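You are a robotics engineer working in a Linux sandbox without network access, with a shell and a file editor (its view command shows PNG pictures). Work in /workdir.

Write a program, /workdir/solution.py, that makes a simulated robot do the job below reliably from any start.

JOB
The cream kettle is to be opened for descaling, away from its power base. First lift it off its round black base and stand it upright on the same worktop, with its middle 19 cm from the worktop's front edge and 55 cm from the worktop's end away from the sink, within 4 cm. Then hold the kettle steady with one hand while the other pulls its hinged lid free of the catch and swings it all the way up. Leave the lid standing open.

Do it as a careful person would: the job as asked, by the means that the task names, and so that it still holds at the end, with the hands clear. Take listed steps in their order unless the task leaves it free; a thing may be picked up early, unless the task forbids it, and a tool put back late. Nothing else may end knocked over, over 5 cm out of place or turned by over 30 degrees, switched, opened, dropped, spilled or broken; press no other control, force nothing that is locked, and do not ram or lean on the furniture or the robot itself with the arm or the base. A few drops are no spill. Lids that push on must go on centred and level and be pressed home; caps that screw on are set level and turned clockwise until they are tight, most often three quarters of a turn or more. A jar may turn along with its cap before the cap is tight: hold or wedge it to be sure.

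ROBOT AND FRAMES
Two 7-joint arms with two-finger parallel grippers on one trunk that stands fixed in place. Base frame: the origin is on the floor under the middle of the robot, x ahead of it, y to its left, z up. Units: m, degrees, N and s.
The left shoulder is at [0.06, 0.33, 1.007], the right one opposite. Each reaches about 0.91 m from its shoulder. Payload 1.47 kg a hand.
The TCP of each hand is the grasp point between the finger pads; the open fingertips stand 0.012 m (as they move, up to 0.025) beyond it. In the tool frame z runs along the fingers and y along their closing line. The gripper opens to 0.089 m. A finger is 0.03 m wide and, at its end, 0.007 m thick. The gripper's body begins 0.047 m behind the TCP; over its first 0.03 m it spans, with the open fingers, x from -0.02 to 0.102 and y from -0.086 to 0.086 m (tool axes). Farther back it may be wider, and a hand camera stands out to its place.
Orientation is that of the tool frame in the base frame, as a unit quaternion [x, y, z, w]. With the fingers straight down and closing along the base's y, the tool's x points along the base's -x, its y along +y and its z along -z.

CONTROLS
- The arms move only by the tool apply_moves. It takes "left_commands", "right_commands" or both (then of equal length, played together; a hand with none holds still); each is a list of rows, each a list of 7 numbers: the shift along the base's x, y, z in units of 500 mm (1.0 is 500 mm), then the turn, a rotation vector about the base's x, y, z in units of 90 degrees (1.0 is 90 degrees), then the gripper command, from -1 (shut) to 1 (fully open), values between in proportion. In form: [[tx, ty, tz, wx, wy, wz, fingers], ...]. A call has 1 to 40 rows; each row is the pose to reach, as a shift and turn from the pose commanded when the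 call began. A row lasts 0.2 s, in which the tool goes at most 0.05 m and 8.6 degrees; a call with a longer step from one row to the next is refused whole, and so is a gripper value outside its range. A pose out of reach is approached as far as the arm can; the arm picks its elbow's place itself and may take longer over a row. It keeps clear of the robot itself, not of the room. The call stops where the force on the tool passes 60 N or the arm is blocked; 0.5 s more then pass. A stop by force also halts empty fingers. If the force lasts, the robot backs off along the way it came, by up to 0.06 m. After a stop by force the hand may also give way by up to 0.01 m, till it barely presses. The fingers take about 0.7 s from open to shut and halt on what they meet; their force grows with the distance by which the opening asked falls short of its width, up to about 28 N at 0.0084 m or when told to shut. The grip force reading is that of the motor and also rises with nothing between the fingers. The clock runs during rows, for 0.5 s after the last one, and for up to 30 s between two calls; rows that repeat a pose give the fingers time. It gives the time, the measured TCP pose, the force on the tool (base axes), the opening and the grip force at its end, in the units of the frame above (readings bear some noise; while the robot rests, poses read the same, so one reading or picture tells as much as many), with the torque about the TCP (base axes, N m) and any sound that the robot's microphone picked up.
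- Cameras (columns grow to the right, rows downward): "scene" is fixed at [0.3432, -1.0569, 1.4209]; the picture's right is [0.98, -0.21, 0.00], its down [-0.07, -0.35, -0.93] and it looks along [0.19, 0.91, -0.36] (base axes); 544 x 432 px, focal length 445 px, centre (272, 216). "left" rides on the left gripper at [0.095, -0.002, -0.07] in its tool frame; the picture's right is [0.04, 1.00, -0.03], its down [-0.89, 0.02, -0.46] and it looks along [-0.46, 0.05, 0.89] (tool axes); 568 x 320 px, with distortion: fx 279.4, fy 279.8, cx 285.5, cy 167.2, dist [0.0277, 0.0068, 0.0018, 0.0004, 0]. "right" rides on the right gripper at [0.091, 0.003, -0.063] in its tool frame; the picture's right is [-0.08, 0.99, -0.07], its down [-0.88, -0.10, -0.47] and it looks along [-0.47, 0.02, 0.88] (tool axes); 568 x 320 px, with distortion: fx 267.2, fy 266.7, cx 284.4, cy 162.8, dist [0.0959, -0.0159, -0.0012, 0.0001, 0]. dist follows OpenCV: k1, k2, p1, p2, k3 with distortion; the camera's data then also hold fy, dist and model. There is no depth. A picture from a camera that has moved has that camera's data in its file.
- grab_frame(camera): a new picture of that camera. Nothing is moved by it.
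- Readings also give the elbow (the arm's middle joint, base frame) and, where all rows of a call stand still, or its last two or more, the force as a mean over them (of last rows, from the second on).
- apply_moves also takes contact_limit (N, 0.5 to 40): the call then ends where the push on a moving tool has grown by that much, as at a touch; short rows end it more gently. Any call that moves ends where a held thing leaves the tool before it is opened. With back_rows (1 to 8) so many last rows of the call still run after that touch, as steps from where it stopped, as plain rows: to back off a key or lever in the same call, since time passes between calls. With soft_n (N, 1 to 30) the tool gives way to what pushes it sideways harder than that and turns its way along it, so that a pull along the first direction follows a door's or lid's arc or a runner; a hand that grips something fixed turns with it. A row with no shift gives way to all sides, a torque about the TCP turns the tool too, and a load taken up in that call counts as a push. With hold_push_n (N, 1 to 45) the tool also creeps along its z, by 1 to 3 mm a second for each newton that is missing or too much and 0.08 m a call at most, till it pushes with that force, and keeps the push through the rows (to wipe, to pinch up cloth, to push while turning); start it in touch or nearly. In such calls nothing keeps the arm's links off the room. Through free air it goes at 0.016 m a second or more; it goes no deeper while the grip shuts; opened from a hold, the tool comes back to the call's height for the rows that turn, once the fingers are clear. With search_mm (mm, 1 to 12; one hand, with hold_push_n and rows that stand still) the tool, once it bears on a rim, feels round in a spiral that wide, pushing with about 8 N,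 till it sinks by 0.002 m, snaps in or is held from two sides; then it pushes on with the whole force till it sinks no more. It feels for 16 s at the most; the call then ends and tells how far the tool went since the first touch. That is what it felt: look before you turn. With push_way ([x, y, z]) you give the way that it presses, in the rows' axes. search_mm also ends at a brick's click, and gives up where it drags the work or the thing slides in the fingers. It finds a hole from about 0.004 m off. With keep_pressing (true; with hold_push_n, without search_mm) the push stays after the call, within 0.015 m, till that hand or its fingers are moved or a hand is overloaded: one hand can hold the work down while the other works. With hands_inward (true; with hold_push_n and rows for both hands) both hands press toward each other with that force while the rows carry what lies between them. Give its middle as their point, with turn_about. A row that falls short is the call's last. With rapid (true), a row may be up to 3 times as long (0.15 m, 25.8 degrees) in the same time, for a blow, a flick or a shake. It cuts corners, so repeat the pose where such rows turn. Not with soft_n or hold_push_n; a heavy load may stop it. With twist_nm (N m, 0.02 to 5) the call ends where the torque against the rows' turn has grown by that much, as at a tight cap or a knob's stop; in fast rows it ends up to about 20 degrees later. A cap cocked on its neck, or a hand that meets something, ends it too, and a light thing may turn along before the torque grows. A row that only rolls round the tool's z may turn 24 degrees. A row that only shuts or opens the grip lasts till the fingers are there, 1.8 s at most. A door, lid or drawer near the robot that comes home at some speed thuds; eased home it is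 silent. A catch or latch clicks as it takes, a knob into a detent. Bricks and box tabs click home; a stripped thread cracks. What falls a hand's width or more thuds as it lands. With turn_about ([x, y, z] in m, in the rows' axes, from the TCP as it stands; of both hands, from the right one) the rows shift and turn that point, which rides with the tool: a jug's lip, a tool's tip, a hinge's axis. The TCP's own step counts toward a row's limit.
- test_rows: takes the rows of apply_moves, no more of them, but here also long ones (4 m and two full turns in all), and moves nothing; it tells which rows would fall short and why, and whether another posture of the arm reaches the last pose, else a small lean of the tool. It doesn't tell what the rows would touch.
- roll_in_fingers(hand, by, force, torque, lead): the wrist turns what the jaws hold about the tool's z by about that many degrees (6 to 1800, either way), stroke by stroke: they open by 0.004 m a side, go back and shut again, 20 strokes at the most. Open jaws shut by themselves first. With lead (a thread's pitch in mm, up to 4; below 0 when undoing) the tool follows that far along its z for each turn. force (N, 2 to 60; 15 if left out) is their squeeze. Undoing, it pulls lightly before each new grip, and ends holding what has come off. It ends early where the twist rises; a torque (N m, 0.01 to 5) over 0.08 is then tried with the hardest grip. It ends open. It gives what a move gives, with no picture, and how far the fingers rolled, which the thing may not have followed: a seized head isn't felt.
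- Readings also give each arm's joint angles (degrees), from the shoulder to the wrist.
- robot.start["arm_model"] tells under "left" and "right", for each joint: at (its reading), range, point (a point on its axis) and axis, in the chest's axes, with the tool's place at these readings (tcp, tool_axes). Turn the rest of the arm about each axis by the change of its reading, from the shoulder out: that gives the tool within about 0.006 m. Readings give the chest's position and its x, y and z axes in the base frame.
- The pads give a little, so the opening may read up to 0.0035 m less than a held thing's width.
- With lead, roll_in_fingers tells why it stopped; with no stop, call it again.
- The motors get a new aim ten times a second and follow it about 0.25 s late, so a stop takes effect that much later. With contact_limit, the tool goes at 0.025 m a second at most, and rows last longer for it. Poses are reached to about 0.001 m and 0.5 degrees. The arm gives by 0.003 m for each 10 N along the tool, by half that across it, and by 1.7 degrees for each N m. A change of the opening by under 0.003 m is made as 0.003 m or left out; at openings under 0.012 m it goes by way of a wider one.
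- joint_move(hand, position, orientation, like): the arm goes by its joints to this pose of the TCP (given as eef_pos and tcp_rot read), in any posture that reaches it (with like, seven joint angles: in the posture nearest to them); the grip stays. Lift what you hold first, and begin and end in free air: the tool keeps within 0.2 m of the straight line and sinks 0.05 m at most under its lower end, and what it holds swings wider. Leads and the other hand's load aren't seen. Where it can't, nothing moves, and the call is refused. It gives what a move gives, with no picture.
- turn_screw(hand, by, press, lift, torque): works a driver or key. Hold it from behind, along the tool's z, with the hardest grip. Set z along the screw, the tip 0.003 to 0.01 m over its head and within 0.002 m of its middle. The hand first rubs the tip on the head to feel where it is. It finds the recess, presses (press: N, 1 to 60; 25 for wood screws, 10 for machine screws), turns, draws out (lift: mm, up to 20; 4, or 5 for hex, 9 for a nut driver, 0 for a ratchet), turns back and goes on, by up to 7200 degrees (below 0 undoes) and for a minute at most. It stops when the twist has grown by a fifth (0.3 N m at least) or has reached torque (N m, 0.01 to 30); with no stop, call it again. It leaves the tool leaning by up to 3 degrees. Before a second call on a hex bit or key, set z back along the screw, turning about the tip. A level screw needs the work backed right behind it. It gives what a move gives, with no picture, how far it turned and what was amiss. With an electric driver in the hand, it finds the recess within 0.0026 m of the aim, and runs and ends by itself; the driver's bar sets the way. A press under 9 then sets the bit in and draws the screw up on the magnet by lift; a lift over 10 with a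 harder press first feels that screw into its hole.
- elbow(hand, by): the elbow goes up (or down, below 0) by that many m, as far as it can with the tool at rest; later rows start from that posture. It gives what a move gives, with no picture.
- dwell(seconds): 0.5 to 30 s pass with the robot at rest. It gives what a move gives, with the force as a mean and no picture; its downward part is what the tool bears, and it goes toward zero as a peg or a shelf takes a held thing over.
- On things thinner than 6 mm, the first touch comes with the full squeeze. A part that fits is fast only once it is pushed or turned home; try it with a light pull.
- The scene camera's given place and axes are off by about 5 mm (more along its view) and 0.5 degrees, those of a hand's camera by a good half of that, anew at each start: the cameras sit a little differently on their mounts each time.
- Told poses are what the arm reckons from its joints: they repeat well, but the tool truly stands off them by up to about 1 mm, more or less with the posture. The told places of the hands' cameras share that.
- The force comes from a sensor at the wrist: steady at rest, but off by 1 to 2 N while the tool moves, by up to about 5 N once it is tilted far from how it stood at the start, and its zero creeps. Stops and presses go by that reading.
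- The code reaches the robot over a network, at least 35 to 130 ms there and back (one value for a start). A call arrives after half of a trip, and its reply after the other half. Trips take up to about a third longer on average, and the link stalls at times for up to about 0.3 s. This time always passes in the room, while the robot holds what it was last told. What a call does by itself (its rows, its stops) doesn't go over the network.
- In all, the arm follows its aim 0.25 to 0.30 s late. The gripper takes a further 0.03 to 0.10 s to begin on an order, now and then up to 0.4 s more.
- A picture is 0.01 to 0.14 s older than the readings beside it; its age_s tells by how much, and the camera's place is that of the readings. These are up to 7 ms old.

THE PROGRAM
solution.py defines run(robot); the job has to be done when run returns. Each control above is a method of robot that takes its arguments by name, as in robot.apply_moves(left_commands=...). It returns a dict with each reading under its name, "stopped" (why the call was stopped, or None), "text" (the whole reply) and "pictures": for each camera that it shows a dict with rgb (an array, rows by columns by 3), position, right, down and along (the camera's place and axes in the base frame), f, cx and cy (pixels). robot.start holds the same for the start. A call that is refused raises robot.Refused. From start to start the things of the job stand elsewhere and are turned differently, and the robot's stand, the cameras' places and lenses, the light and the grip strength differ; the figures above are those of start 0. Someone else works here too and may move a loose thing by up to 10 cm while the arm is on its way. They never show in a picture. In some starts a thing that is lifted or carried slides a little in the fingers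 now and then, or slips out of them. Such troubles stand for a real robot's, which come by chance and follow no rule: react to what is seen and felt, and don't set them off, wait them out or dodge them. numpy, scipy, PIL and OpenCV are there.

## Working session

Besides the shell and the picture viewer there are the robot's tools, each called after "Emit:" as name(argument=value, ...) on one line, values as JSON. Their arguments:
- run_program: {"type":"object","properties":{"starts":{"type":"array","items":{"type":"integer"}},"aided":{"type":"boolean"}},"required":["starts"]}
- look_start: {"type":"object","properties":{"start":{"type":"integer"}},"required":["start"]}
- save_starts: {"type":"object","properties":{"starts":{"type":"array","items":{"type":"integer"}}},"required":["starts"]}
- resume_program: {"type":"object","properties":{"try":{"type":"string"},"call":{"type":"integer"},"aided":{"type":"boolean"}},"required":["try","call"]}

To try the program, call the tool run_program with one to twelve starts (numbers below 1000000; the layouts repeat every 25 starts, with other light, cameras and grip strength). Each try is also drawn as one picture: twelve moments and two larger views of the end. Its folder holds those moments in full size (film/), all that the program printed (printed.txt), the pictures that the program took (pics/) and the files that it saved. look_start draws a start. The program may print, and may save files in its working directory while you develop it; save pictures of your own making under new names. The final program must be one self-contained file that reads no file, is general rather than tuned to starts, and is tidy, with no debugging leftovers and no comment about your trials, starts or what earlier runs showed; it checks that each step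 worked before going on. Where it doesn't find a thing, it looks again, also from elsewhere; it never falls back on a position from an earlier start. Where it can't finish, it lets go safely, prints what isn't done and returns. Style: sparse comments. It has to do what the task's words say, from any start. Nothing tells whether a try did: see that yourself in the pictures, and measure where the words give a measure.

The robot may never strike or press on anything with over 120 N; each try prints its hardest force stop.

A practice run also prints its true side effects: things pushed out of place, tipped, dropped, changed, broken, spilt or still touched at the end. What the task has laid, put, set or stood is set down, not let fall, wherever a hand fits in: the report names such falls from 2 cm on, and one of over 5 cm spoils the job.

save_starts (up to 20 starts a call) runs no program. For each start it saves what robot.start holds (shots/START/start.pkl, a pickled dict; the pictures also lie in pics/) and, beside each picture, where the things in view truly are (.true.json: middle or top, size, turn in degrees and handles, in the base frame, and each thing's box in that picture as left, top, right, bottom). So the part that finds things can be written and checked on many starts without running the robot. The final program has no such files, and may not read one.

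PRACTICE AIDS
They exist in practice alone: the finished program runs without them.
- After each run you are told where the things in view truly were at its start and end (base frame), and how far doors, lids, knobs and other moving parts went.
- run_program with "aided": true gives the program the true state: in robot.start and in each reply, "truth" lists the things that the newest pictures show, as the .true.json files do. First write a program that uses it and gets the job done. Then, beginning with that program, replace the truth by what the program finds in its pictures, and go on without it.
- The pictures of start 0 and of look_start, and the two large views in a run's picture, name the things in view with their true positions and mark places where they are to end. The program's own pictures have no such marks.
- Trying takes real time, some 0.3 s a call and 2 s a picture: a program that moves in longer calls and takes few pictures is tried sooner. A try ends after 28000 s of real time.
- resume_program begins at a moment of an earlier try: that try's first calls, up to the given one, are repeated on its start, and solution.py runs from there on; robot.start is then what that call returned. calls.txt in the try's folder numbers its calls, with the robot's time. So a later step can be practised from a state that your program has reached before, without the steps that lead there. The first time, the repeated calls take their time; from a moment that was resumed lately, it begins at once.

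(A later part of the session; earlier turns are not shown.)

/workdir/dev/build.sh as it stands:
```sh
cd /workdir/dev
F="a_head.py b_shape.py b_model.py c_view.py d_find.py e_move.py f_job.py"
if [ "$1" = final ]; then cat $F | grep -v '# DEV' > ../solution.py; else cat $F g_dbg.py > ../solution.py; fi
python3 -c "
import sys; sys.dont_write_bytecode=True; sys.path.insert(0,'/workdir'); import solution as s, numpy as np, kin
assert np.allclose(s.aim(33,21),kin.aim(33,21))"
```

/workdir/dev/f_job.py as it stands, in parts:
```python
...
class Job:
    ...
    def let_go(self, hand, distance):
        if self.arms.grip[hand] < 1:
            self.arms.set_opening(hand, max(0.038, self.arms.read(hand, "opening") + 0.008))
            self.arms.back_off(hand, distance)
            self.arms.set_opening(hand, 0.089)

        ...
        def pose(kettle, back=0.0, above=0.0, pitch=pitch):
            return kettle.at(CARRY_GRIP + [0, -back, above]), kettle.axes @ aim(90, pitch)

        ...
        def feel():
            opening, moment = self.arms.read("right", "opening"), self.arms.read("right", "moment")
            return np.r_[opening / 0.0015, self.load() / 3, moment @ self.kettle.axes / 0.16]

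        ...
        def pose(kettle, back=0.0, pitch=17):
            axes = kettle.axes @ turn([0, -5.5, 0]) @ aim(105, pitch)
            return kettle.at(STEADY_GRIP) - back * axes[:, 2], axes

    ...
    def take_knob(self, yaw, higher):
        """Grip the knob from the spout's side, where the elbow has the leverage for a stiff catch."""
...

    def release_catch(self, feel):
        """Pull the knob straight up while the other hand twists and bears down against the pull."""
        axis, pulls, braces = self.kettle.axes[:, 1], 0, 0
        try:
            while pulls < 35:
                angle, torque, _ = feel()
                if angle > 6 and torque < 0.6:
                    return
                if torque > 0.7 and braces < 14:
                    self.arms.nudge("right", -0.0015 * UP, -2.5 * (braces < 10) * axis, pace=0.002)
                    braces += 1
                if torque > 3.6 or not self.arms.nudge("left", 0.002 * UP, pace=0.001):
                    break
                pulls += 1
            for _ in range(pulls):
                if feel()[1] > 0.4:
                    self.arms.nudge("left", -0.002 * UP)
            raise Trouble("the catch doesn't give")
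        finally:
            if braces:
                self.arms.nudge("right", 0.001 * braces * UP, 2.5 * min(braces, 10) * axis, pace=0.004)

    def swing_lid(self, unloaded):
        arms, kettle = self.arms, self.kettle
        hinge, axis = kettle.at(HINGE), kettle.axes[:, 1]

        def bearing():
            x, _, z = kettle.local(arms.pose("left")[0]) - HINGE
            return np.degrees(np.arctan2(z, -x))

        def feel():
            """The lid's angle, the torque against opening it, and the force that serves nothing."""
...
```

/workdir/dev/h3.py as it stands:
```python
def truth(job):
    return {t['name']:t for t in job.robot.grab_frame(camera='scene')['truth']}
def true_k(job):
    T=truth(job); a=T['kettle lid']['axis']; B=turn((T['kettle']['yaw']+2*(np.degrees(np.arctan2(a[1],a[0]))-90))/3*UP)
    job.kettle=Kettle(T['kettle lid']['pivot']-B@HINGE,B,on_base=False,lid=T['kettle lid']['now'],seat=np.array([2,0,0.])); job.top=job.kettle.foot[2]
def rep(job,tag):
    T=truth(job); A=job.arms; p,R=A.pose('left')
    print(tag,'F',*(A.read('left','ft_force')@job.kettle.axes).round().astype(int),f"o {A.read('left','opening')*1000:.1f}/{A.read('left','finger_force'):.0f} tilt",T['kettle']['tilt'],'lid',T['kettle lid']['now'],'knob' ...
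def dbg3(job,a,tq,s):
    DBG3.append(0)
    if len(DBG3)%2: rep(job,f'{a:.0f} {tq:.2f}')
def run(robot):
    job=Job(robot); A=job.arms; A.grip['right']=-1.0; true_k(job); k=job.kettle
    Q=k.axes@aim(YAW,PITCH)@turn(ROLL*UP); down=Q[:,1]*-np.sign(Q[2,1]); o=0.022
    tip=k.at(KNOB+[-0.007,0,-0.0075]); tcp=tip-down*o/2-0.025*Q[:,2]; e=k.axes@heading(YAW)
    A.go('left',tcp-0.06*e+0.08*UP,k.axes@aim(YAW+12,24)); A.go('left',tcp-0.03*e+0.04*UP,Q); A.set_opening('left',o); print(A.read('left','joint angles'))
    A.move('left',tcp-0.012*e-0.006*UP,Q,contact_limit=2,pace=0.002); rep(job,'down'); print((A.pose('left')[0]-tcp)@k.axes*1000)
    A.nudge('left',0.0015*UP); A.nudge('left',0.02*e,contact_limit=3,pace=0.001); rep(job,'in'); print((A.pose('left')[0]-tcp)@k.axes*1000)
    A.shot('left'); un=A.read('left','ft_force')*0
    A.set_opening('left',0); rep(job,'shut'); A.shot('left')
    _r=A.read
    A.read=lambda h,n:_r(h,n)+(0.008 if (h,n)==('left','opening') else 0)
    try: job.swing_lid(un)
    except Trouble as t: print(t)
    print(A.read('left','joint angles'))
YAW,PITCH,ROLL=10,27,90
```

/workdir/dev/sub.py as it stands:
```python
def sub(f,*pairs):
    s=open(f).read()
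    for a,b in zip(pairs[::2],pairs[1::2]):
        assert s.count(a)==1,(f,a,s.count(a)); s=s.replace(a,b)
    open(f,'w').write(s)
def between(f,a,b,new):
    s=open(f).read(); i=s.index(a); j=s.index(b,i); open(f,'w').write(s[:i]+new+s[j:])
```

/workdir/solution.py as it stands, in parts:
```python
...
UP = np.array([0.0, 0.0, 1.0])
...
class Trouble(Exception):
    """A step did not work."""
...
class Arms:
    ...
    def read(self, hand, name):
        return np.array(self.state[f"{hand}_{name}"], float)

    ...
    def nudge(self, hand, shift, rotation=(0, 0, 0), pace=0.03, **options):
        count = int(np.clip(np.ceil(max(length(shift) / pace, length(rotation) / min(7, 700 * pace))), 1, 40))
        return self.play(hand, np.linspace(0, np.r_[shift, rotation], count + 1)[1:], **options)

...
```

View /workdir/dev/a.png

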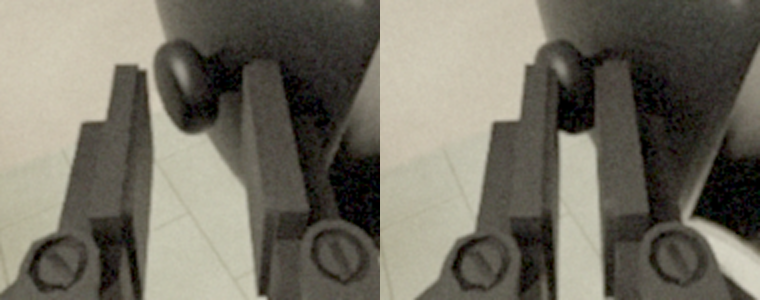

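```bash
cd /workdir && python3 - <<'E'
import sys; sys.dont_write_bytecode=True; sys.path.insert(0,'dev')
from sub import *
sub('dev/h3.py',"YAW,PITCH,ROLL=10,27,90","YAW,PITCH,ROLL=10,17,90",
"A.nudge('left',0.0015*UP); A.nudge('left',0.02*e,contact_limit=3,pace=0.001)","A.nudge('left',0.0015*UP); A.nudge('left',0.024*e+0.002*UP,contact_limit=6,pace=0.001)",
"if len(DBG3)%2: rep","if a<25 or len(DBG3)%3==0: rep")
E
bash dev/build.sh && cat dev/h3.py >> solution.py && echo ok
```

```text
ok
```

Emit:
resume_program(try="037_start17", call=56, aided=true)

```text
start 17: the program ran to its end; ended at 127 s after 33 calls; force stops 0; side effects: kettle is still touched; picture: runs/039_start17/film.png
truly, at the start (base frame, m): kettle middle [0.695, -0.21, 1.026], turned -95.0 degrees; right worktop top [0.638, -0.068, 0.912], turned -94.0 degrees; kettle lid middle [0.698, -0.183, 1.127], turned to -0.0 degrees (shut 0.0, open 82.0); mug middle [0.461, -0.205, 0.96], turned 127.0 degrees
truly, at the end (base frame, m): kettle middle [0.526, 0.11, 1.01], turned -114.0 degrees; kettle lid middle [0.538, 0.136, 1.111], turned to -0.0 degrees (shut 0.0, open 82.0); kettle switch middle [0.428, 0.127, 0.934], turned to 0.0 degrees (shut 0.0, open 14.0); mug middle [0.461, -0.205, 0.96], turned 127.0 degrees; top drawer middle [0.57, -0.119, 0.789], slid to 0.0 (shut 0.0, open 0.475); kettle base middle [0.701, -0.183, 0.924], turned -104.0 degrees; mug middle [0.501, -0.366, 0.96], turned -7.0 degrees; second drawer middle [0.57, -0.119, 0.644], slid to 0.0 (shut 0.0, open 0.475)
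truly, parts that move: kettle lid turns from 0 (shut) to 82 (open) degrees: -0 at the start, -0 to 0.1 on the way, -0 at the end; kettle switch turns from 0 (shut) to 14 (open) degrees: 0 at the start, 0 to 0 on the way, 0 at the end; top drawer slides from 0 (shut) to 475 (open) mm: 0 at the start, 0 to 0 on the way, 0 at the end; second drawer slides from 0 (shut) to 475 (open) mm: 0 at the start, 0 to 0 on the way, 0 at the end
[ -63.9   62.6   98.6   85.6    7.8   81.7 -167.1]
105.6 STOP [-0.5, -0.6, 0.2] row 25 (left hand): the force on the tool changed by as muc
down F 1 0 0 o 22.0/0 tilt 0 lid -0.0 knob 2 -6 40
[-13.   -2.   -3.3]
111.0 STOP [-0.9, -0.2, 1.1] row 20 (left hand): the force on the tool changed by as muc
in F 1 -1 1 o 21.6/0 tilt 0 lid -0.0 knob 2 2 28
[0.5 0.4 0.4]
shut F -1 0 -2 o 11.2/28 tilt 0 lid 0.1 knob 2 -3 28
0 0.27 F -1 0 -2 o 19.2/28 tilt 0 lid 0.1 knob 2 -3 28
1 0.67 F 0 0 -7 o 19.2/28 tilt 1 lid 0.1 knob 2 -3 28
1 1.35 F 0 -1 -14 o 19.2/28 tilt 1 lid 0.1 knob 2 -3 28
2 1.77 F -1 -1 -17 o 19.2/28 tilt 1 lid 0.1 knob 2 -2 28
2 1.79 F 1 -1 -18 o 19.2/28 tilt 1 lid 0.1 knob 2 -3 29
3 1.81 F 0 -1 -18 o 16.3/28 tilt 2 lid 0.1 knob 2 -2 32
4 1.96 F 0 -1 -19 o 16.3/28 tilt 3 lid 0.1 knob 2 -2 32
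124.5 STOP [2.6, -1.1, 1.4] row 2 (left hand): the held thing left the tool; the comman
the knob slipped out of the fingers
[ -63.5   69.7  102.5   92.8    0.5   75.1 -163.4]
```

```bash
cd /workdir && sed -i 's/^YAW,PITCH,ROLL=.*/YAW,PITCH,ROLL=10,17,-90/' dev/h3.py && bash dev/build.sh && cat dev/h3.py >> solution.py && echo ok
```

```text
ok
```

Emit:
resume_program(try="037_start17", call=56, aided=true)

```text
start 17: the program ran to its end; ended at 125 s after 34 calls; force stops 0; side effects: kettle is still touched; picture: runs/040_start17/film.png
truly, at the start (base frame, m): kettle middle [0.695, -0.21, 1.026], turned -95.0 degrees; right worktop top [0.638, -0.068, 0.912], turned -94.0 degrees; kettle lid middle [0.698, -0.183, 1.127], turned to -0.0 degrees (shut 0.0, open 82.0); mug middle [0.461, -0.205, 0.96], turned 127.0 degrees
truly, at the end (base frame, m): kettle middle [0.526, 0.109, 1.011], turned -113.0 degrees; kettle lid middle [0.539, 0.135, 1.111], turned to -0.0 degrees (shut 0.0, open 82.0); kettle switch middle [0.428, 0.126, 0.935], turned to 0.0 degrees (shut 0.0, open 14.0); mug middle [0.461, -0.205, 0.96], turned 127.0 degrees; top drawer middle [0.57, -0.119, 0.789], slid to 0.0 (shut 0.0, open 0.475); kettle base middle [0.701, -0.183, 0.924], turned -104.0 degrees; mug middle [0.501, -0.366, 0.96], turned -7.0 degrees; sponge middle [0.883, 0.146, 0.929]; second drawer middle [0.57, -0.119, 0.644], slid to 0.0 (shut 0.0, open 0.475)
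truly, parts that move: kettle lid turns from 0 (shut) to 82 (open) degrees: -0 at the start, -0 to 0.1 on the way, -0 at the end; kettle switch turns from 0 (shut) to 14 (open) degrees: 0 at the start, 0 to 0 on the way, 0 at the end; top drawer slides from 0 (shut) to 475 (open) mm: 0 at the start, 0 to 0 on the way, 0 at the end; second drawer slides from 0 (shut) to 475 (open) mm: 0 at the start, 0 to 0 on the way, 0 at the end
[ 12.4  22.8 -34.5  80.   77.1 120.7 -21.5]
103.3 STOP [-0.5, -0.7, 0.0] row 25 (left hand): the force on the tool changed by as muc
down F 1 0 0 o 22.0/0 tilt 0 lid -0.0 knob -2 5 40
[-12.9  -2.2  -2.8]
108.5 STOP [-0.2, 0.6, 3.1] row 19 (left hand): the force on the tool changed by as muc
in F 0 0 3 o 21.6/0 tilt 0 lid -0.0 knob -2 -2 29
[0.2 0.6 0.8]
shut F 0 0 -5 o 11.2/28 tilt 0 lid 0.1 knob -2 2 28
0 0.46 F 0 0 -5 o 19.2/28 tilt 0 lid 0.1 knob -2 2 28
1 1.24 F 0 -1 -12 o 19.2/28 tilt 1 lid 0.1 knob -2 2 29
2 1.74 F 0 -1 -17 o 19.2/28 tilt 1 lid 0.1 knob -2 2 28
2 1.79 F 1 -2 -18 o 19.2/28 tilt 1 lid 0.1 knob -2 2 29
3 1.81 F 1 -1 -18 o 17.7/28 tilt 2 lid 0.1 knob -2 2 31
4 1.85 F 0 -1 -18 o 16.3/28 tilt 3 lid 0.1 knob -2 1 31
5 1.90 F -1 -1 -19 o 15.6/28 tilt 3 lid 0.1 knob -2 2 33
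122.4 STOP [3.1, -1.3, 1.5] row 1 (left hand): the held thing left the tool; the comman
the knob slipped out of the fingers
[ 16.2  19.6 -32.7  87.2  74.6 114.7 -24.3]
```

```bash
cd /workdir && python3 - <<'E'
import sys; sys.dont_write_bytecode=True; sys.path.insert(0,'dev')
from sub import *
between('dev/f_job.py','    def release_catch(self, feel):','    def swing_lid(','''    def release_catch(self, feel):
        """Pull the knob up while the other hand twists and bears down so that the kettle doesn't tip."""
        roll, pull = -3.5 * self.arms.pose("right")[1][:, 2], self.kettle.axes @ [0.0003, 0, 0.0015]
        pulls = braces = 0
        try:
            while pulls < 45:
                angle, torque, _ = feel()
                if angle > 4 and torque < 0.6:
                    return
                if torque > 0.7 and braces < 13:
                    self.arms.nudge("right", -0.0012 * UP, roll, pace=0.003)
                    braces += 1
                if torque > 3.8 or not self.arms.nudge("left", pull, pace=0.001):
                    break
                pulls += 1
            for _ in range(pulls):
                if feel()[1] > 0.4:
                    self.arms.nudge("left", -pull)
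            raise Trouble("the catch doesn't give")
        finally:
            if braces:
                self.arms.nudge("right", 0.0008 * braces * UP, -braces * roll, pace=0.004)

''')
s=open('dev/h3.py').read(); s=s[:s.index('def rep(')]+'''def dbg3(job,a,tq,s):
    DBG3.append(0)
    if a>25 and a<78: return
    T=truth(job); A=job.arms; p,R=A.pose('left'); B=job.kettle.axes
    print(f'{a:.0f} {tq:.2f} F',*(A.read('left','ft_force')@B).round().astype(int),'R',*(A.read('right','ft_force')@B).round().astype(int),f"M {A.read('right','moment')@B[:,1]:.1f} o {A.read('right','opening')*1000:.0f} tilt",T['kettle']['tilt'],'lid',round(T['kettle lid']['now']),'j7',round(A.read('right','joint angles')[6]))
def run(robot):
    job=Job(robot); A=job.arms; A.grip['right']=-1.0; true_k(job); job.close_in=lambda *a:None
    try: job.swing_lid(job.take_knob(16,-0.001))
    except Trouble as t: print(t)
    job.let_go('left',0.06); job.let_go('right',0.1)
'''
open('dev/h4.py','w').write(s)
E
bash dev/build.sh && cat dev/h4.py >> solution.py && echo ok
```

```text
ok
```

```bash
cd /workdir && ls dev && cat dev/build.sh && cat dev/f_job.py && cat dev/h4.py
```

```text
a.png
a_head.py
b.png
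b_model.py
b_param.py
b_shape.py
bs.py
build.sh
c_view.py
cal.pkl
cal.py
d.py
d_find.py
e1.py
e2.py
e3.py
e4.py
e5.py
e6.py
e7.py
e8.py
e_move.py
err.py
f.py
f_job.py
f_job_v22.py
final_036.py
g_dbg.py
geo.py
h1.py
h2.py
h3.py
h4.py
j1.py
j2.py
j3.py
j4.py
j5.py
j6.py
j7.py
j8.py
j9.py
kin.py
lib0.py
m1.py
m2.py
m3.py
m4.py
m5.py
m6.py
m7.py
m8.py
mont.py
mv.py
o.py
r.py
sub.py
t.py
v.py
cd /workdir/dev
F="a_head.py b_shape.py b_model.py c_view.py d_find.py e_move.py f_job.py"
if [ "$1" = final ]; then cat $F | grep -v '# DEV' > ../solution.py; else cat $F g_dbg.py > ../solution.py; fi
python3 -c "
import sys; sys.dont_write_bytecode=True; sys.path.insert(0,'/workdir'); import solution as s, numpy as np, kin
assert np.allclose(s.aim(33,21),kin.aim(33,21))"
# ---------------------------------------------------------------- the job

POSTURES = {"left": [12, -36, -30, 130, 62, 68, -90], "right": [0, -45, 5, 130, 0, 45, 0]}
KNOB_GRIPS = [(16, 0.0), (4, 0.0), (16, 0.002), (4, 0.002), (10, -0.001)]
LOOKOUTS = {"left": (np.array([0.46, 0.32, 1.27]), -60, 8), "right": (np.array([0.5, -0.32, 1.27]), 5, 22)}


class Job:
    def __init__(self, robot):
        self.robot = robot
        self.arms = Arms(robot)
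        self.mounts = dict.fromkeys((*HANDS, "scene"), np.zeros(3))
        self.kettle = self.hold = self.top = self.goal = self.inward = None
        self.overview = []
        self.tare = self.weight = 0.0
        self.base_bumped = False
        self.undone = ["the kettle doesn't stand at its place", "its lid isn't standing open"]

    def view(self, shot):
        return View(*shot, self.mounts[shot[0]])

    def look(self, *cameras):
        return [self.view(self.arms.shot(camera)) for camera in cameras]

    def go_to_lookouts(self, swing=0):
        for hand, (position, yaw, pitch) in LOOKOUTS.items():
            here, facing = self.arms.pose(hand)
            if here[2] < position[2] - 0.05:
                self.arms.move(hand, np.append(here[:2], position[2] - 0.05), facing, contact_limit=10)
            self.arms.grip[hand] = 1.0
            self.arms.move(hand, position, aim(yaw + swing, pitch))

    def survey(self):
        arms = self.arms
        shots = [(camera, picture, arms.hands()) for camera, picture in self.robot.start["pictures"].items()]
        for hand, (position, yaw, pitch) in LOOKOUTS.items():
            if arms.read(hand, "opening") < 0.087:
                arms.set_opening(hand, 0.089)
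            arms.take_posture(hand, position, aim(yaw, pitch), POSTURES[hand])
        position, yaw, pitch = LOOKOUTS["left"]
        arms.go("left", position + [0.02, -0.15, 0], aim(yaw - 22, pitch + 17))
        shots.append(arms.shot("left"))
        arms.go("left", position, aim(yaw, pitch))
        shots += [arms.shot(hand) for hand in HANDS]
        for hand in HANDS:
            own = [shot for shot in shots if shot[0] == hand and shot[2][hand][2] > 0.087]
            self.mounts[hand] = fit_mount([self.view(shot) for shot in own], [shot[2][hand][:2] for shot in own])
        self.overview = [self.view(shot) for shot in shots]

        views = self.locate(self.overview[-2:])
        sized, _ = fit_kettle(views, self.kettle, free_size=True)
        if abs(sized.size - 1) > 0.025:
            self.kettle = sized
        self.top = self.kettle.foot[2] - BASE_SEAT
        for swing in (-20, 20, None):
            self.goal, self.inward, lead = find_goal(self.overview, self.kettle.foot, self.top)
            if lead > (0.1 if swing else 0.03):
                return
            if swing:
                self.go_to_lookouts(swing)
                self.overview += self.look(*HANDS)
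                self.go_to_lookouts()
        raise Trouble("the worktop's edges weren't found")

    def recognise(self, views):
        """The kettle near where it was, or else anywhere in these views, and how well it fits."""
        kettle, share = self.kettle, 0.0
        if kettle:
            kettle, share = fit_kettle(views, kettle, free_tilt=kettle.tilt > 0.1)
            if share < 0.75 or length(kettle.foot - self.kettle.foot) > 0.01:
                kettle, share = fit_kettle(views, kettle, free_tilt=True)
        if share < 0.75:
            others = self.look(*(c for c in (*HANDS, "scene") if c not in [view.camera for view in views]))
            return max((kettle, share), search_kettle(views + others, self.kettle, self.top), key=lambda fit: fit[1])
        return kettle, share

    def locate(self, views):
        """Find the kettle in these views or, with the hands free, from elsewhere."""
        kettle, share = self.recognise(views)
        for swing in (0, 25, -25):
            if share < 0.55 and min(self.arms.grip.values()) > -1:
                self.go_to_lookouts(swing)
                views = self.look(*HANDS)
                kettle, share = self.recognise(views)
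        if share < 0.55:
            raise Trouble("no upright kettle was found")
        if kettle.tilt < 3:
            raised = self.top is None or kettle.foot[2] > self.top + 0.6 * BASE_SEAT
            on_base = raised and (kettle.on_base or length(kettle.foot - kettle.seat) < 0.008)
            kettle, _ = fit_kettle(views, replace(kettle, axes=turn(kettle.yaw * UP), on_base=on_base))
            kettle.seat = kettle.foot if on_base else kettle.seat
        self.kettle = kettle
        dbg(self, "locate", kettle, share)  # DEV
        return views

    def close_in(self, hand, *stations):
        """Go by the stations toward the kettle, and begin anew whenever it is seen to have moved."""
        for _ in range(4):
            for station in stations:
                position, axes = station(self.kettle)
                near = min(position[2], self.arms.pose(hand)[0][2]) < self.kettle.on_lid(KNOB)[2] + 0.035
                self.arms.go(hand, position, axes, **({"contact_limit": 5} if near else {}))
                self.locate(self.look(hand))
                if self.arms.miss(hand, *station(self.kettle)) > 0.012:
                    break
            else:
                return
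        raise Trouble("the kettle keeps moving")

    def let_go(self, hand, distance):
        if self.arms.grip[hand] < 1:
            self.arms.set_opening(hand, max(0.038, self.arms.read(hand, "opening") + 0.008))
            self.arms.back_off(hand, distance)
            self.arms.set_opening(hand, 0.089)

    def placed(self, within):
        kettle = self.kettle
        return (length((kettle.at(MIDDLE) - self.goal)[:2]) < within and kettle.tilt < 3
                and abs(kettle.foot[2] - self.top) < 0.012)

    def take_handle(self, pitch):
        """Grip the handle's bar from the side, so that the pads bear the kettle's leverage."""
        arms = self.arms

        def pose(kettle, back=0.0, above=0.0, pitch=pitch):
            return kettle.at(CARRY_GRIP + [0, -back, above]), kettle.axes @ aim(90, pitch)

        if self.kettle.on_base and arms.pose("right")[0][2] > self.top + 0.32:
            # Lining the forearm up with the grip keeps the wrist off its limits.
            way, shoulder = heading(self.kettle.yaw + 90), np.array([0.06, -0.33, LOOKOUTS["right"][0][2]])
            reach = unit((self.kettle.at(CARRY_GRIP) - 0.22 * way - shoulder) * [1, 1, 0])
            ready = shoulder + 0.24 * reach + 0.22 * way
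            arms.take_posture("right", ready, aim(self.kettle.yaw + 90, 28), POSTURES["right"])
        self.close_in("right", lambda k: pose(k, 0.105, 0.13, 33), lambda k: pose(k, 0.07, 0.06))
        if self.kettle.on_base:
            self.top = self.kettle.foot[2] - BASE_SEAT
        arms.set_opening("right", 0.044)
        arms.go("right", *pose(self.kettle, 0.008), within=0.006, contact_limit=4)
        arms.set_opening("right", 0.032)
        arms.move("right", *pose(self.kettle), pace=0.002, contact_limit=3)
        if arms.miss("right", *pose(self.kettle)) > 0.008:
            raise Trouble("the fingers didn't get round the handle")
        self.tare = arms.read("right", "ft_force")[2]
        arms.shut_on("right", "handle")

    def load(self):
        return self.tare - self.arms.read("right", "ft_force")[2]

    def route(self):
        """Waypoints round the mugs to the kettle's place, and the height of what lies beneath each."""
        start = self.kettle
        views = self.look("left", "scene") + self.overview
        weights = [4, 2] + [5 / len(self.overview)] * len(self.overview)
        mugs = np.reshape([c for channel in (0, 2) for c in find_mug(views, weights, self.top, channel)], (-1, 3))
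        path = np.vstack([[*start.foot[:2], start.yaw], plan_path(start, self.goal, self.inward - 108, mugs)])
        beneath = BASE_RIM * (gaps(path, FOOTPRINT[:1], np.array([[*start.seat[:2], BASE_RADIUS]])).ravel() < 0.035)
        blocked = gaps(path, FOOTPRINT, mugs).min((1, 2), initial=1.0) < -0.015
        blocked[0] = False
        dbg(self, "path", None, gaps(path, FOOTPRINT, mugs).min(initial=1.0), gaps(path[-1:], STEADYING_HAND, mugs).min(initial=1.0), len(mugs))  # DEV
        if blocked[-1]:
            raise Trouble("a mug stands where the kettle is to go")
        beneath[np.convolve(blocked, np.ones(3), "same") > 0] = MUG_HEIGHT
        return path, beneath

    def note_hold(self, give=(0, 0, 0)):
        position, axes = self.arms.pose("right")
        self.hold = self.kettle.local(position), (self.kettle.axes @ turn(give)).T @ axes

    def bring(self, x, y, yaw, height, lean=CARRY_LEAN, **options):
        """Move the held kettle's foot to this height over the worktop; tells whether it got there."""
        grip, grip_axes = self.hold
        target = replace(self.kettle, foot=np.array([x, y, self.top + height]), axes=turn(yaw * UP) @ turn(lean))
        pose = target.at(grip), target.axes @ grip_axes
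        self.arms.move("right", *pose, **options)
        position, axes = self.arms.pose("right")
        held = replace(target, axes=axes @ grip_axes.T, on_base=False)
        self.kettle = replace(held, foot=held.foot + position - held.at(grip))
        return self.arms.miss("right", *pose) < 0.008

    def hang_free(self, beneath):
        """Right the kettle where it is until it is seen and felt to hang clear of what lies beneath."""
        place = *self.kettle.foot[:2], self.kettle.yaw
        for _ in range(6):
            seen, share = self.recognise(self.look(*HANDS))
            self.weight = max(self.weight, self.load())
            clear = share > 0.55 and seen.lowest > self.top + beneath + 0.006 and self.load() > 0.65 * self.weight
            self.base_bumped |= beneath == BASE_RIM and not clear
            if share < 0.55:
                raise Trouble("the kettle isn't seen in the hand")
            self.kettle = seen
            self.note_hold()
            grip, grip_axes = self.hold
            dbg(self, "held", seen, share, -self.arms.read("right", "ft_force")[2], self.arms.read("right", "opening"), seen.lowest - self.top - beneath, *turn_between(grip_axes, aim(90, CARRY_PITCH)).round())  # DEV
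            if self.arms.read("right", "opening") < 0.015 or length((grip - CARRY_GRIP)[:2]) > 0.025:
                raise Trouble("the kettle slipped out of the fingers")
            if clear and length(seen.lean - CARRY_LEAN) < 3.2:
                return
            if length(turn_between(grip_axes, aim(85, CARRY_PITCH)) / [32, 20, 28]) > 1:
                raise Trouble("the kettle swung round in the fingers")
            self.bring(*(place if clear else (*seen.foot[:2], seen.yaw)), beneath + CARRY_HEIGHT, pace=0.003)
        raise Trouble("the kettle sags in the fingers")

    def carry(self):
        """Lift the kettle and carry it low over the worktop to just above its place."""
        def feel():
            opening, moment = self.arms.read("right", "opening"), self.arms.read("right", "moment")
            return np.r_[opening / 0.0015, self.load() / 3, moment @ self.kettle.axes / 0.16]

        path, heights = self.route()
        self.weight = 0.0
        self.note_hold(GRIP_GIVE)
        self.bring(*path[0], heights[0] + CARRY_HEIGHT, pace=0.003)
        self.hang_free(heights[0])
        felt = feel()
        for waypoint, before, beneath in zip(path[1:], heights, heights[1:]):
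            if beneath > before:
                self.hang_free(beneath)
            for _ in range(4):
                arrived = self.bring(*waypoint, beneath + CARRY_HEIGHT, pace=0.005, contact_limit=6)
                if not arrived or beneath < before or np.abs(feel() - felt).max() > 1:
                    self.hang_free(beneath)
                    felt = feel()
                if length(self.kettle.foot[:2] - waypoint[:2]) < 0.008:
                    break
            else:
                raise Trouble("the kettle can't be carried on")
        self.bring(*path[-1], heights[-1] + 0.005, (0, 0, 0), pace=0.002)

    def set_down(self):
        """Lower the hand until what is beneath has taken the kettle's weight."""
        for _ in range(50):
            if self.load() < 2 or self.arms.pose("right")[0][2] < self.top + CARRY_GRIP[2] - 0.02:
                return
            self.arms.nudge("right", -np.clip(0.0004 * self.load(), 0.001, 0.004) * UP, pace=0.002)

    def relocate(self):
        misses = 0
        for _ in range(8):
            try:
                self.take_handle(pitch=CARRY_PITCH - 8 * (misses > 1))
            except Trouble as trouble:
                print(f"Trying again: {trouble}.")
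                misses += 1
            else:
                try:
                    self.carry()
                except Trouble as trouble:
                    print(f"Setting the kettle down: {trouble}.")
                finally:
                    self.set_down()
            self.let_go("right", 0.14)
            self.locate(self.look(*HANDS))
            if self.placed(within=0.017):
                return
        raise Trouble("the kettle couldn't be brought to its place")

    def spot_base(self):
        self.arms.grip["right"] = 1.0
        self.arms.move("right", self.kettle.seat + [-0.22, -0.03, 0.23], aim(5, 22))
        for camera in ("right", "left", "scene"):
            base, clarity = find_base(self.look(camera), self.kettle.seat)
            dbg(self, "base", None, clarity, *(1000 * (base - self.kettle.seat)[:2]).round())  # DEV
            if clarity > 0.5:
                return base
        raise Trouble("the base isn't seen")

    def restore_base(self):
        """Slide the base back with the fingertips if the slipping kettle has shoved it aside."""
        arms, seat, axes = self.arms, self.kettle.seat, aim(10, 55)
        for _ in range(4):
            base = self.spot_base()
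            if length(base - seat) < 0.028:
                return
            touch = base - axes @ FINGER_CORNER
            arms.set_opening("right", 0.0)
            arms.go("right", touch + 0.12 * UP, axes)
            if not arms.move("right", touch - 0.01 * UP, axes, contact_limit=3):
                if arms.miss("right", touch, axes) < 0.015:
                    arms.nudge("right", seat - base, pace=0.003, hold_push_n=8, push_way=[0, 0, -1])
            arms.nudge("right", 0.15 * UP)
        raise Trouble("the base won't slide back")

    def steady(self):
        """Hold the handle low, leaning so that the grip keeps the kettle's far side down."""
        def pose(kettle, back=0.0, pitch=17):
            axes = kettle.axes @ turn([0, -5.5, 0]) @ aim(105, pitch)
            return kettle.at(STEADY_GRIP) - back * axes[:, 2], axes

        self.arms.set_opening("right", 0.049)
        self.close_in("right", lambda k: pose(k, 0.09, 28))
        if not self.placed(within=0.02):
            raise Trouble("the kettle has left its place")
        self.arms.go("right", *pose(self.kettle), within=0.006, contact_limit=4)
        self.arms.shut_on("right", "handle")
        self.arms.nudge("right", -0.002 * UP)

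    def take_knob(self, yaw, higher):
        """Grip the knob from the spout's side, where the elbow has the leverage for a stiff catch."""
        def pose(kettle, back=0.0, yaw=yaw, pitch=12):
            axes = kettle.axes @ turn([0, kettle.lid, 0]) @ aim(yaw, pitch)
            return kettle.on_lid(KNOB + (0.009 + higher) * UP) - (0.01 + back) * axes[:, 2], axes

        self.close_in("left", lambda k: pose(k, 0.12, 40, 25), lambda k: pose(k, 0.065, yaw + 12, 24))
        self.arms.set_opening("left", 0.049)
        self.arms.go("left", *pose(self.kettle), within=0.006, contact_limit=4)
        unloaded = self.arms.read("left", "ft_force")
        self.arms.shut_on("left", "knob")
        return unloaded

    def release_catch(self, feel):
        """Pull the knob up while the other hand twists and bears down so that the kettle doesn't tip."""
        roll, pull = -3.5 * self.arms.pose("right")[1][:, 2], self.kettle.axes @ [0.0003, 0, 0.0015]
        pulls = braces = 0
        try:
            while pulls < 45:
                angle, torque, _ = feel()
                if angle > 4 and torque < 0.6:
                    return
                if torque > 0.7 and braces < 13:
                    self.arms.nudge("right", -0.0012 * UP, roll, pace=0.003)
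                    braces += 1
                if torque > 3.8 or not self.arms.nudge("left", pull, pace=0.001):
                    break
                pulls += 1
            for _ in range(pulls):
                if feel()[1] > 0.4:
                    self.arms.nudge("left", -pull)
            raise Trouble("the catch doesn't give")
        finally:
            if braces:
                self.arms.nudge("right", 0.0008 * braces * UP, -braces * roll, pace=0.004)

    def swing_lid(self, unloaded):
        arms, kettle = self.arms, self.kettle
        hinge, axis = kettle.at(HINGE), kettle.axes[:, 1]

        def bearing():
            x, _, z = kettle.local(arms.pose("left")[0]) - HINGE
            return np.degrees(np.arctan2(z, -x))

        def feel():
            """The lid's angle, the torque against opening it, and the force that serves nothing."""
            for hand, what in (("left", "knob"), ("right", "handle")):
                if arms.read(hand, "opening") < 0.012:
                    raise Trouble(f"the {what} slipped out of the fingers")
            force = arms.read("left", "ft_force") - unloaded
            lever = np.cross(axis, arms.pose("left")[0] - hinge)
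            dbg3(self, bearing() - shut, -force @ lever, length(force - force @ unit(lever) * unit(lever)))  # DEV
            return bearing() - shut, -force @ lever, force - force @ unit(lever) * unit(lever)

        shut = bearing() - kettle.lid
        self.release_catch(feel)
        angle, torque, strain = feel()
        running = 0.0
        for _ in range(40):
            near_stop = angle > LID_OPEN - 9
            if near_stop and (angle > LID_OPEN + 12 or angle > LID_OPEN - 2 and torque > running + 0.3 or torque > 1.2):
                return
            running = running if near_stop else torque
            step = 0 if length(strain) > 8 else np.clip(LID_OPEN - 6 - angle, 2, 10)
            arms.nudge("left", 0.0003 * strain * (length(strain) > 2.5), step * axis, pace=0.003,
                       turn_about=(hinge - arms.pose("left")[0]).tolist())
            angle, torque, strain = feel()
            if torque > 1.2 and angle < LID_OPEN - 9:
                raise Trouble("the lid is blocked")

    def open_lid(self):
        for yaw, higher in KNOB_GRIPS:
            try:
                self.steady()
                self.swing_lid(self.take_knob(yaw, higher))
            except Trouble as trouble:
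                print(f"Trying again: {trouble}.")
            print(len(DBG3), max(DBG3, key=lambda d: d[1], default=0), *DBG3[-2:]); DBG3.clear()  # DEV
            self.let_go("left", 0.06)
            self.let_go("right", 0.1)
            kettle = self.kettle
            self.arms.move("left", kettle.at([-0.12, -0.12, 0.35]), kettle.axes @ aim(50, 20))
            self.arms.move("right", kettle.at([0.16, -0.13, 0.24]), kettle.axes @ aim(118, 5))
            views = self.look(*HANDS)
            angle = lid_angle(views, kettle)
            self.kettle = replace(kettle, lid=angle if angle > 5 else 0)
            views = self.locate(views)
            dbg(self, "lid", None, angle, lid_angle(views, self.kettle))  # DEV
            if lid_angle(views, self.kettle) > LID_OPEN - 6:
                return
            if not self.placed(within=0.02):
                self.relocate()
        raise Trouble("the lid wouldn't stay open")

    def do(self):
        self.survey()
        dbg(self, "goal", None, *self.goal, self.inward, *np.ravel(DBG))  # DEV
        self.relocate()
        dbg(self, "off", None, *(1000 * (self.kettle.at(MIDDLE) - self.goal)[:2]).round(), self.kettle.yaw - self.inward)  # DEV
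        place = self.undone.pop(0)
        try:
            if self.base_bumped:
                self.restore_base()
        except Trouble as trouble:
            print(f"The base may be out of place: {trouble}.")
        self.open_lid()
        self.undone = [place]
        if not self.placed(within=0.03):
            raise Trouble("the kettle shifted while its lid was opened")


def run(robot):
    job = Job(robot)
    try:
        job.do()
        print("Done: the kettle stands at its place with its lid open.")
    except (Trouble, robot.Refused) as trouble:
        print(f"Not done: {' and '.join(job.undone)} ({trouble}).")
        for hand in HANDS:
            with suppress(robot.Refused):
                job.let_go(hand, 0.1)
def truth(job):
    return {t['name']:t for t in job.robot.grab_frame(camera='scene')['truth']}
def true_k(job):
    T=truth(job); a=T['kettle lid']['axis']; B=turn((T['kettle']['yaw']+2*(np.degrees(np.arctan2(a[1],a[0]))-90))/3*UP)
    job.kettle=Kettle(T['kettle lid']['pivot']-B@HINGE,B,on_base=False,lid=T['kettle lid']['now'],seat=np.array([2,0,0.])); job.top=job.kettle.foot[2]
def dbg3(job,a,tq,s):
    DBG3.append(0)
    if a>25 and a<78: return
    T=truth(job); A=job.arms; p,R=A.pose('left'); B=job.kettle.axes
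    print(f'{a:.0f} {tq:.2f} F',*(A.read('left','ft_force')@B).round().astype(int),'R',*(A.read('right','ft_force')@B).round().astype(int),f"M {A.read('right','moment')@B[:,1]:.1f} o {A.read('right','opening')*1000:.0f} tilt",T['kettle']['tilt'],'lid',round(T['kettle lid']['now']),'j7',round(A.read('right','joint angles')[6]))
def run(robot):
    job=Job(robot); A=job.arms; A.grip['right']=-1.0; true_k(job); job.close_in=lambda *a:None
    try: job.swing_lid(job.take_knob(16,-0.001))
    except Trouble as t: print(t)
    job.let_go('left',0.06); job.let_go('right',0.1)
```

Emit:
resume_program(try="037_start17", call=60, aided=true)

```text
start 17: the program ran to its end; ended at 159 s after 67 calls; force stops 0; side effects: none; picture: runs/041_start17/film.png
truly, at the start (base frame, m): kettle middle [0.695, -0.21, 1.026], turned -95.0 degrees; right worktop top [0.638, -0.068, 0.912], turned -94.0 degrees; kettle lid middle [0.698, -0.183, 1.127], turned to -0.0 degrees (shut 0.0, open 82.0); mug middle [0.461, -0.205, 0.96], turned 127.0 degrees
truly, at the end (base frame, m): kettle middle [0.53, 0.106, 1.01], turned -115.0 degrees; right worktop top [0.638, -0.068, 0.912], turned -94.0 degrees; kettle lid middle [0.521, 0.086, 1.169], turned to 81.8 degrees (shut 0.0, open 82.0); kettle switch middle [0.432, 0.126, 0.934], turned to 0.0 degrees (shut 0.0, open 14.0); mug middle [0.461, -0.205, 0.96], turned 127.0 degrees; top drawer middle [0.57, -0.119, 0.789], slid to 0.0 (shut 0.0, open 0.475); kettle base middle [0.701, -0.183, 0.924], turned -104.0 degrees; mug middle [0.501, -0.366, 0.96], turned -7.0 degrees
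truly, parts that move: kettle lid turns from 0 (shut) to 82 (open) degrees: -0 at the start, -0 to 82 on the way, 81.8 at the end; kettle switch turns from 0 (shut) to 14 (open) degrees: 0 at the start, 0 to 0 on the way, 0 at the end; top drawer slides from 0 (shut) to 475 (open) mm: 0 at the start, 0 to 0 on the way, 0 at the end; second drawer slides from 0 (shut) to 475 (open) mm: 0 at the start, 0 to 0 on the way, 0 at the end
0 -0.06 F 2 -1 0 R 2 2 5 M 0.8 o 23 tilt 0 lid 0 j7 121
0 0.25 F 1 -3 -3 R 2 3 5 M 0.8 o 23 tilt 0 lid 0 j7 121
0 0.45 F 1 -4 -5 R 2 3 6 M 0.6 o 23 tilt 0 lid 0 j7 121
0 0.75 F -1 -2 -8 R 3 3 6 M 0.7 o 23 tilt 0 lid 0 j7 122
0 1.23 F -2 -1 -14 R 4 3 7 M 1.0 o 24 tilt 0 lid 0 j7 119
0 1.40 F -1 -1 -16 R 3 4 7 M 1.2 o 26 tilt 0 lid 0 j7 116
1 1.49 F -1 0 -17 R 3 3 6 M 1.3 o 28 tilt 1 lid 0 j7 113
2 1.63 F -1 -1 -19 R 3 3 7 M 1.4 o 30 tilt 1 lid 0 j7 110
2 1.65 F -1 -1 -19 R 3 3 8 M 1.5 o 33 tilt 1 lid 0 j7 107
3 1.77 F -2 -1 -20 R 3 3 9 M 1.6 o 35 tilt 1 lid 0 j7 104
3 1.88 F -2 -2 -21 R 3 4 10 M 1.8 o 37 tilt 1 lid 0 j7 101
4 1.91 F -3 -2 -21 R 4 4 10 M 2.0 o 40 tilt 1 lid 0 j7 98
4 2.05 F -3 -2 -23 R 4 4 12 M 2.2 o 43 tilt 1 lid 0 j7 95
3 2.51 F -6 -2 -26 R 7 4 16 M 3.1 o 44 tilt 1 lid 0 j7 94
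14 0.07 F -1 3 0 R 5 4 16 M 3.4 o 45 tilt 2 lid 17 j7 91
13 -0.13 F 2 1 0 R -3 1 2 M 0.3 o 23 tilt 1 lid 15 j7 121
23 -0.00 F 2 1 -1 R -2 1 1 M 0.3 o 23 tilt 1 lid 26 j7 121
78 0.38 F -4 0 -2 R 3 0 2 M 0.6 o 23 tilt 1 lid 82 j7 122
80 0.50 F -5 0 -1 R 3 1 1 M 0.7 o 23 tilt 0 lid 82 j7 122
81 0.65 F -6 2 0 R 6 -1 2 M 0.8 o 23 tilt 0 lid 82 j7 122
```

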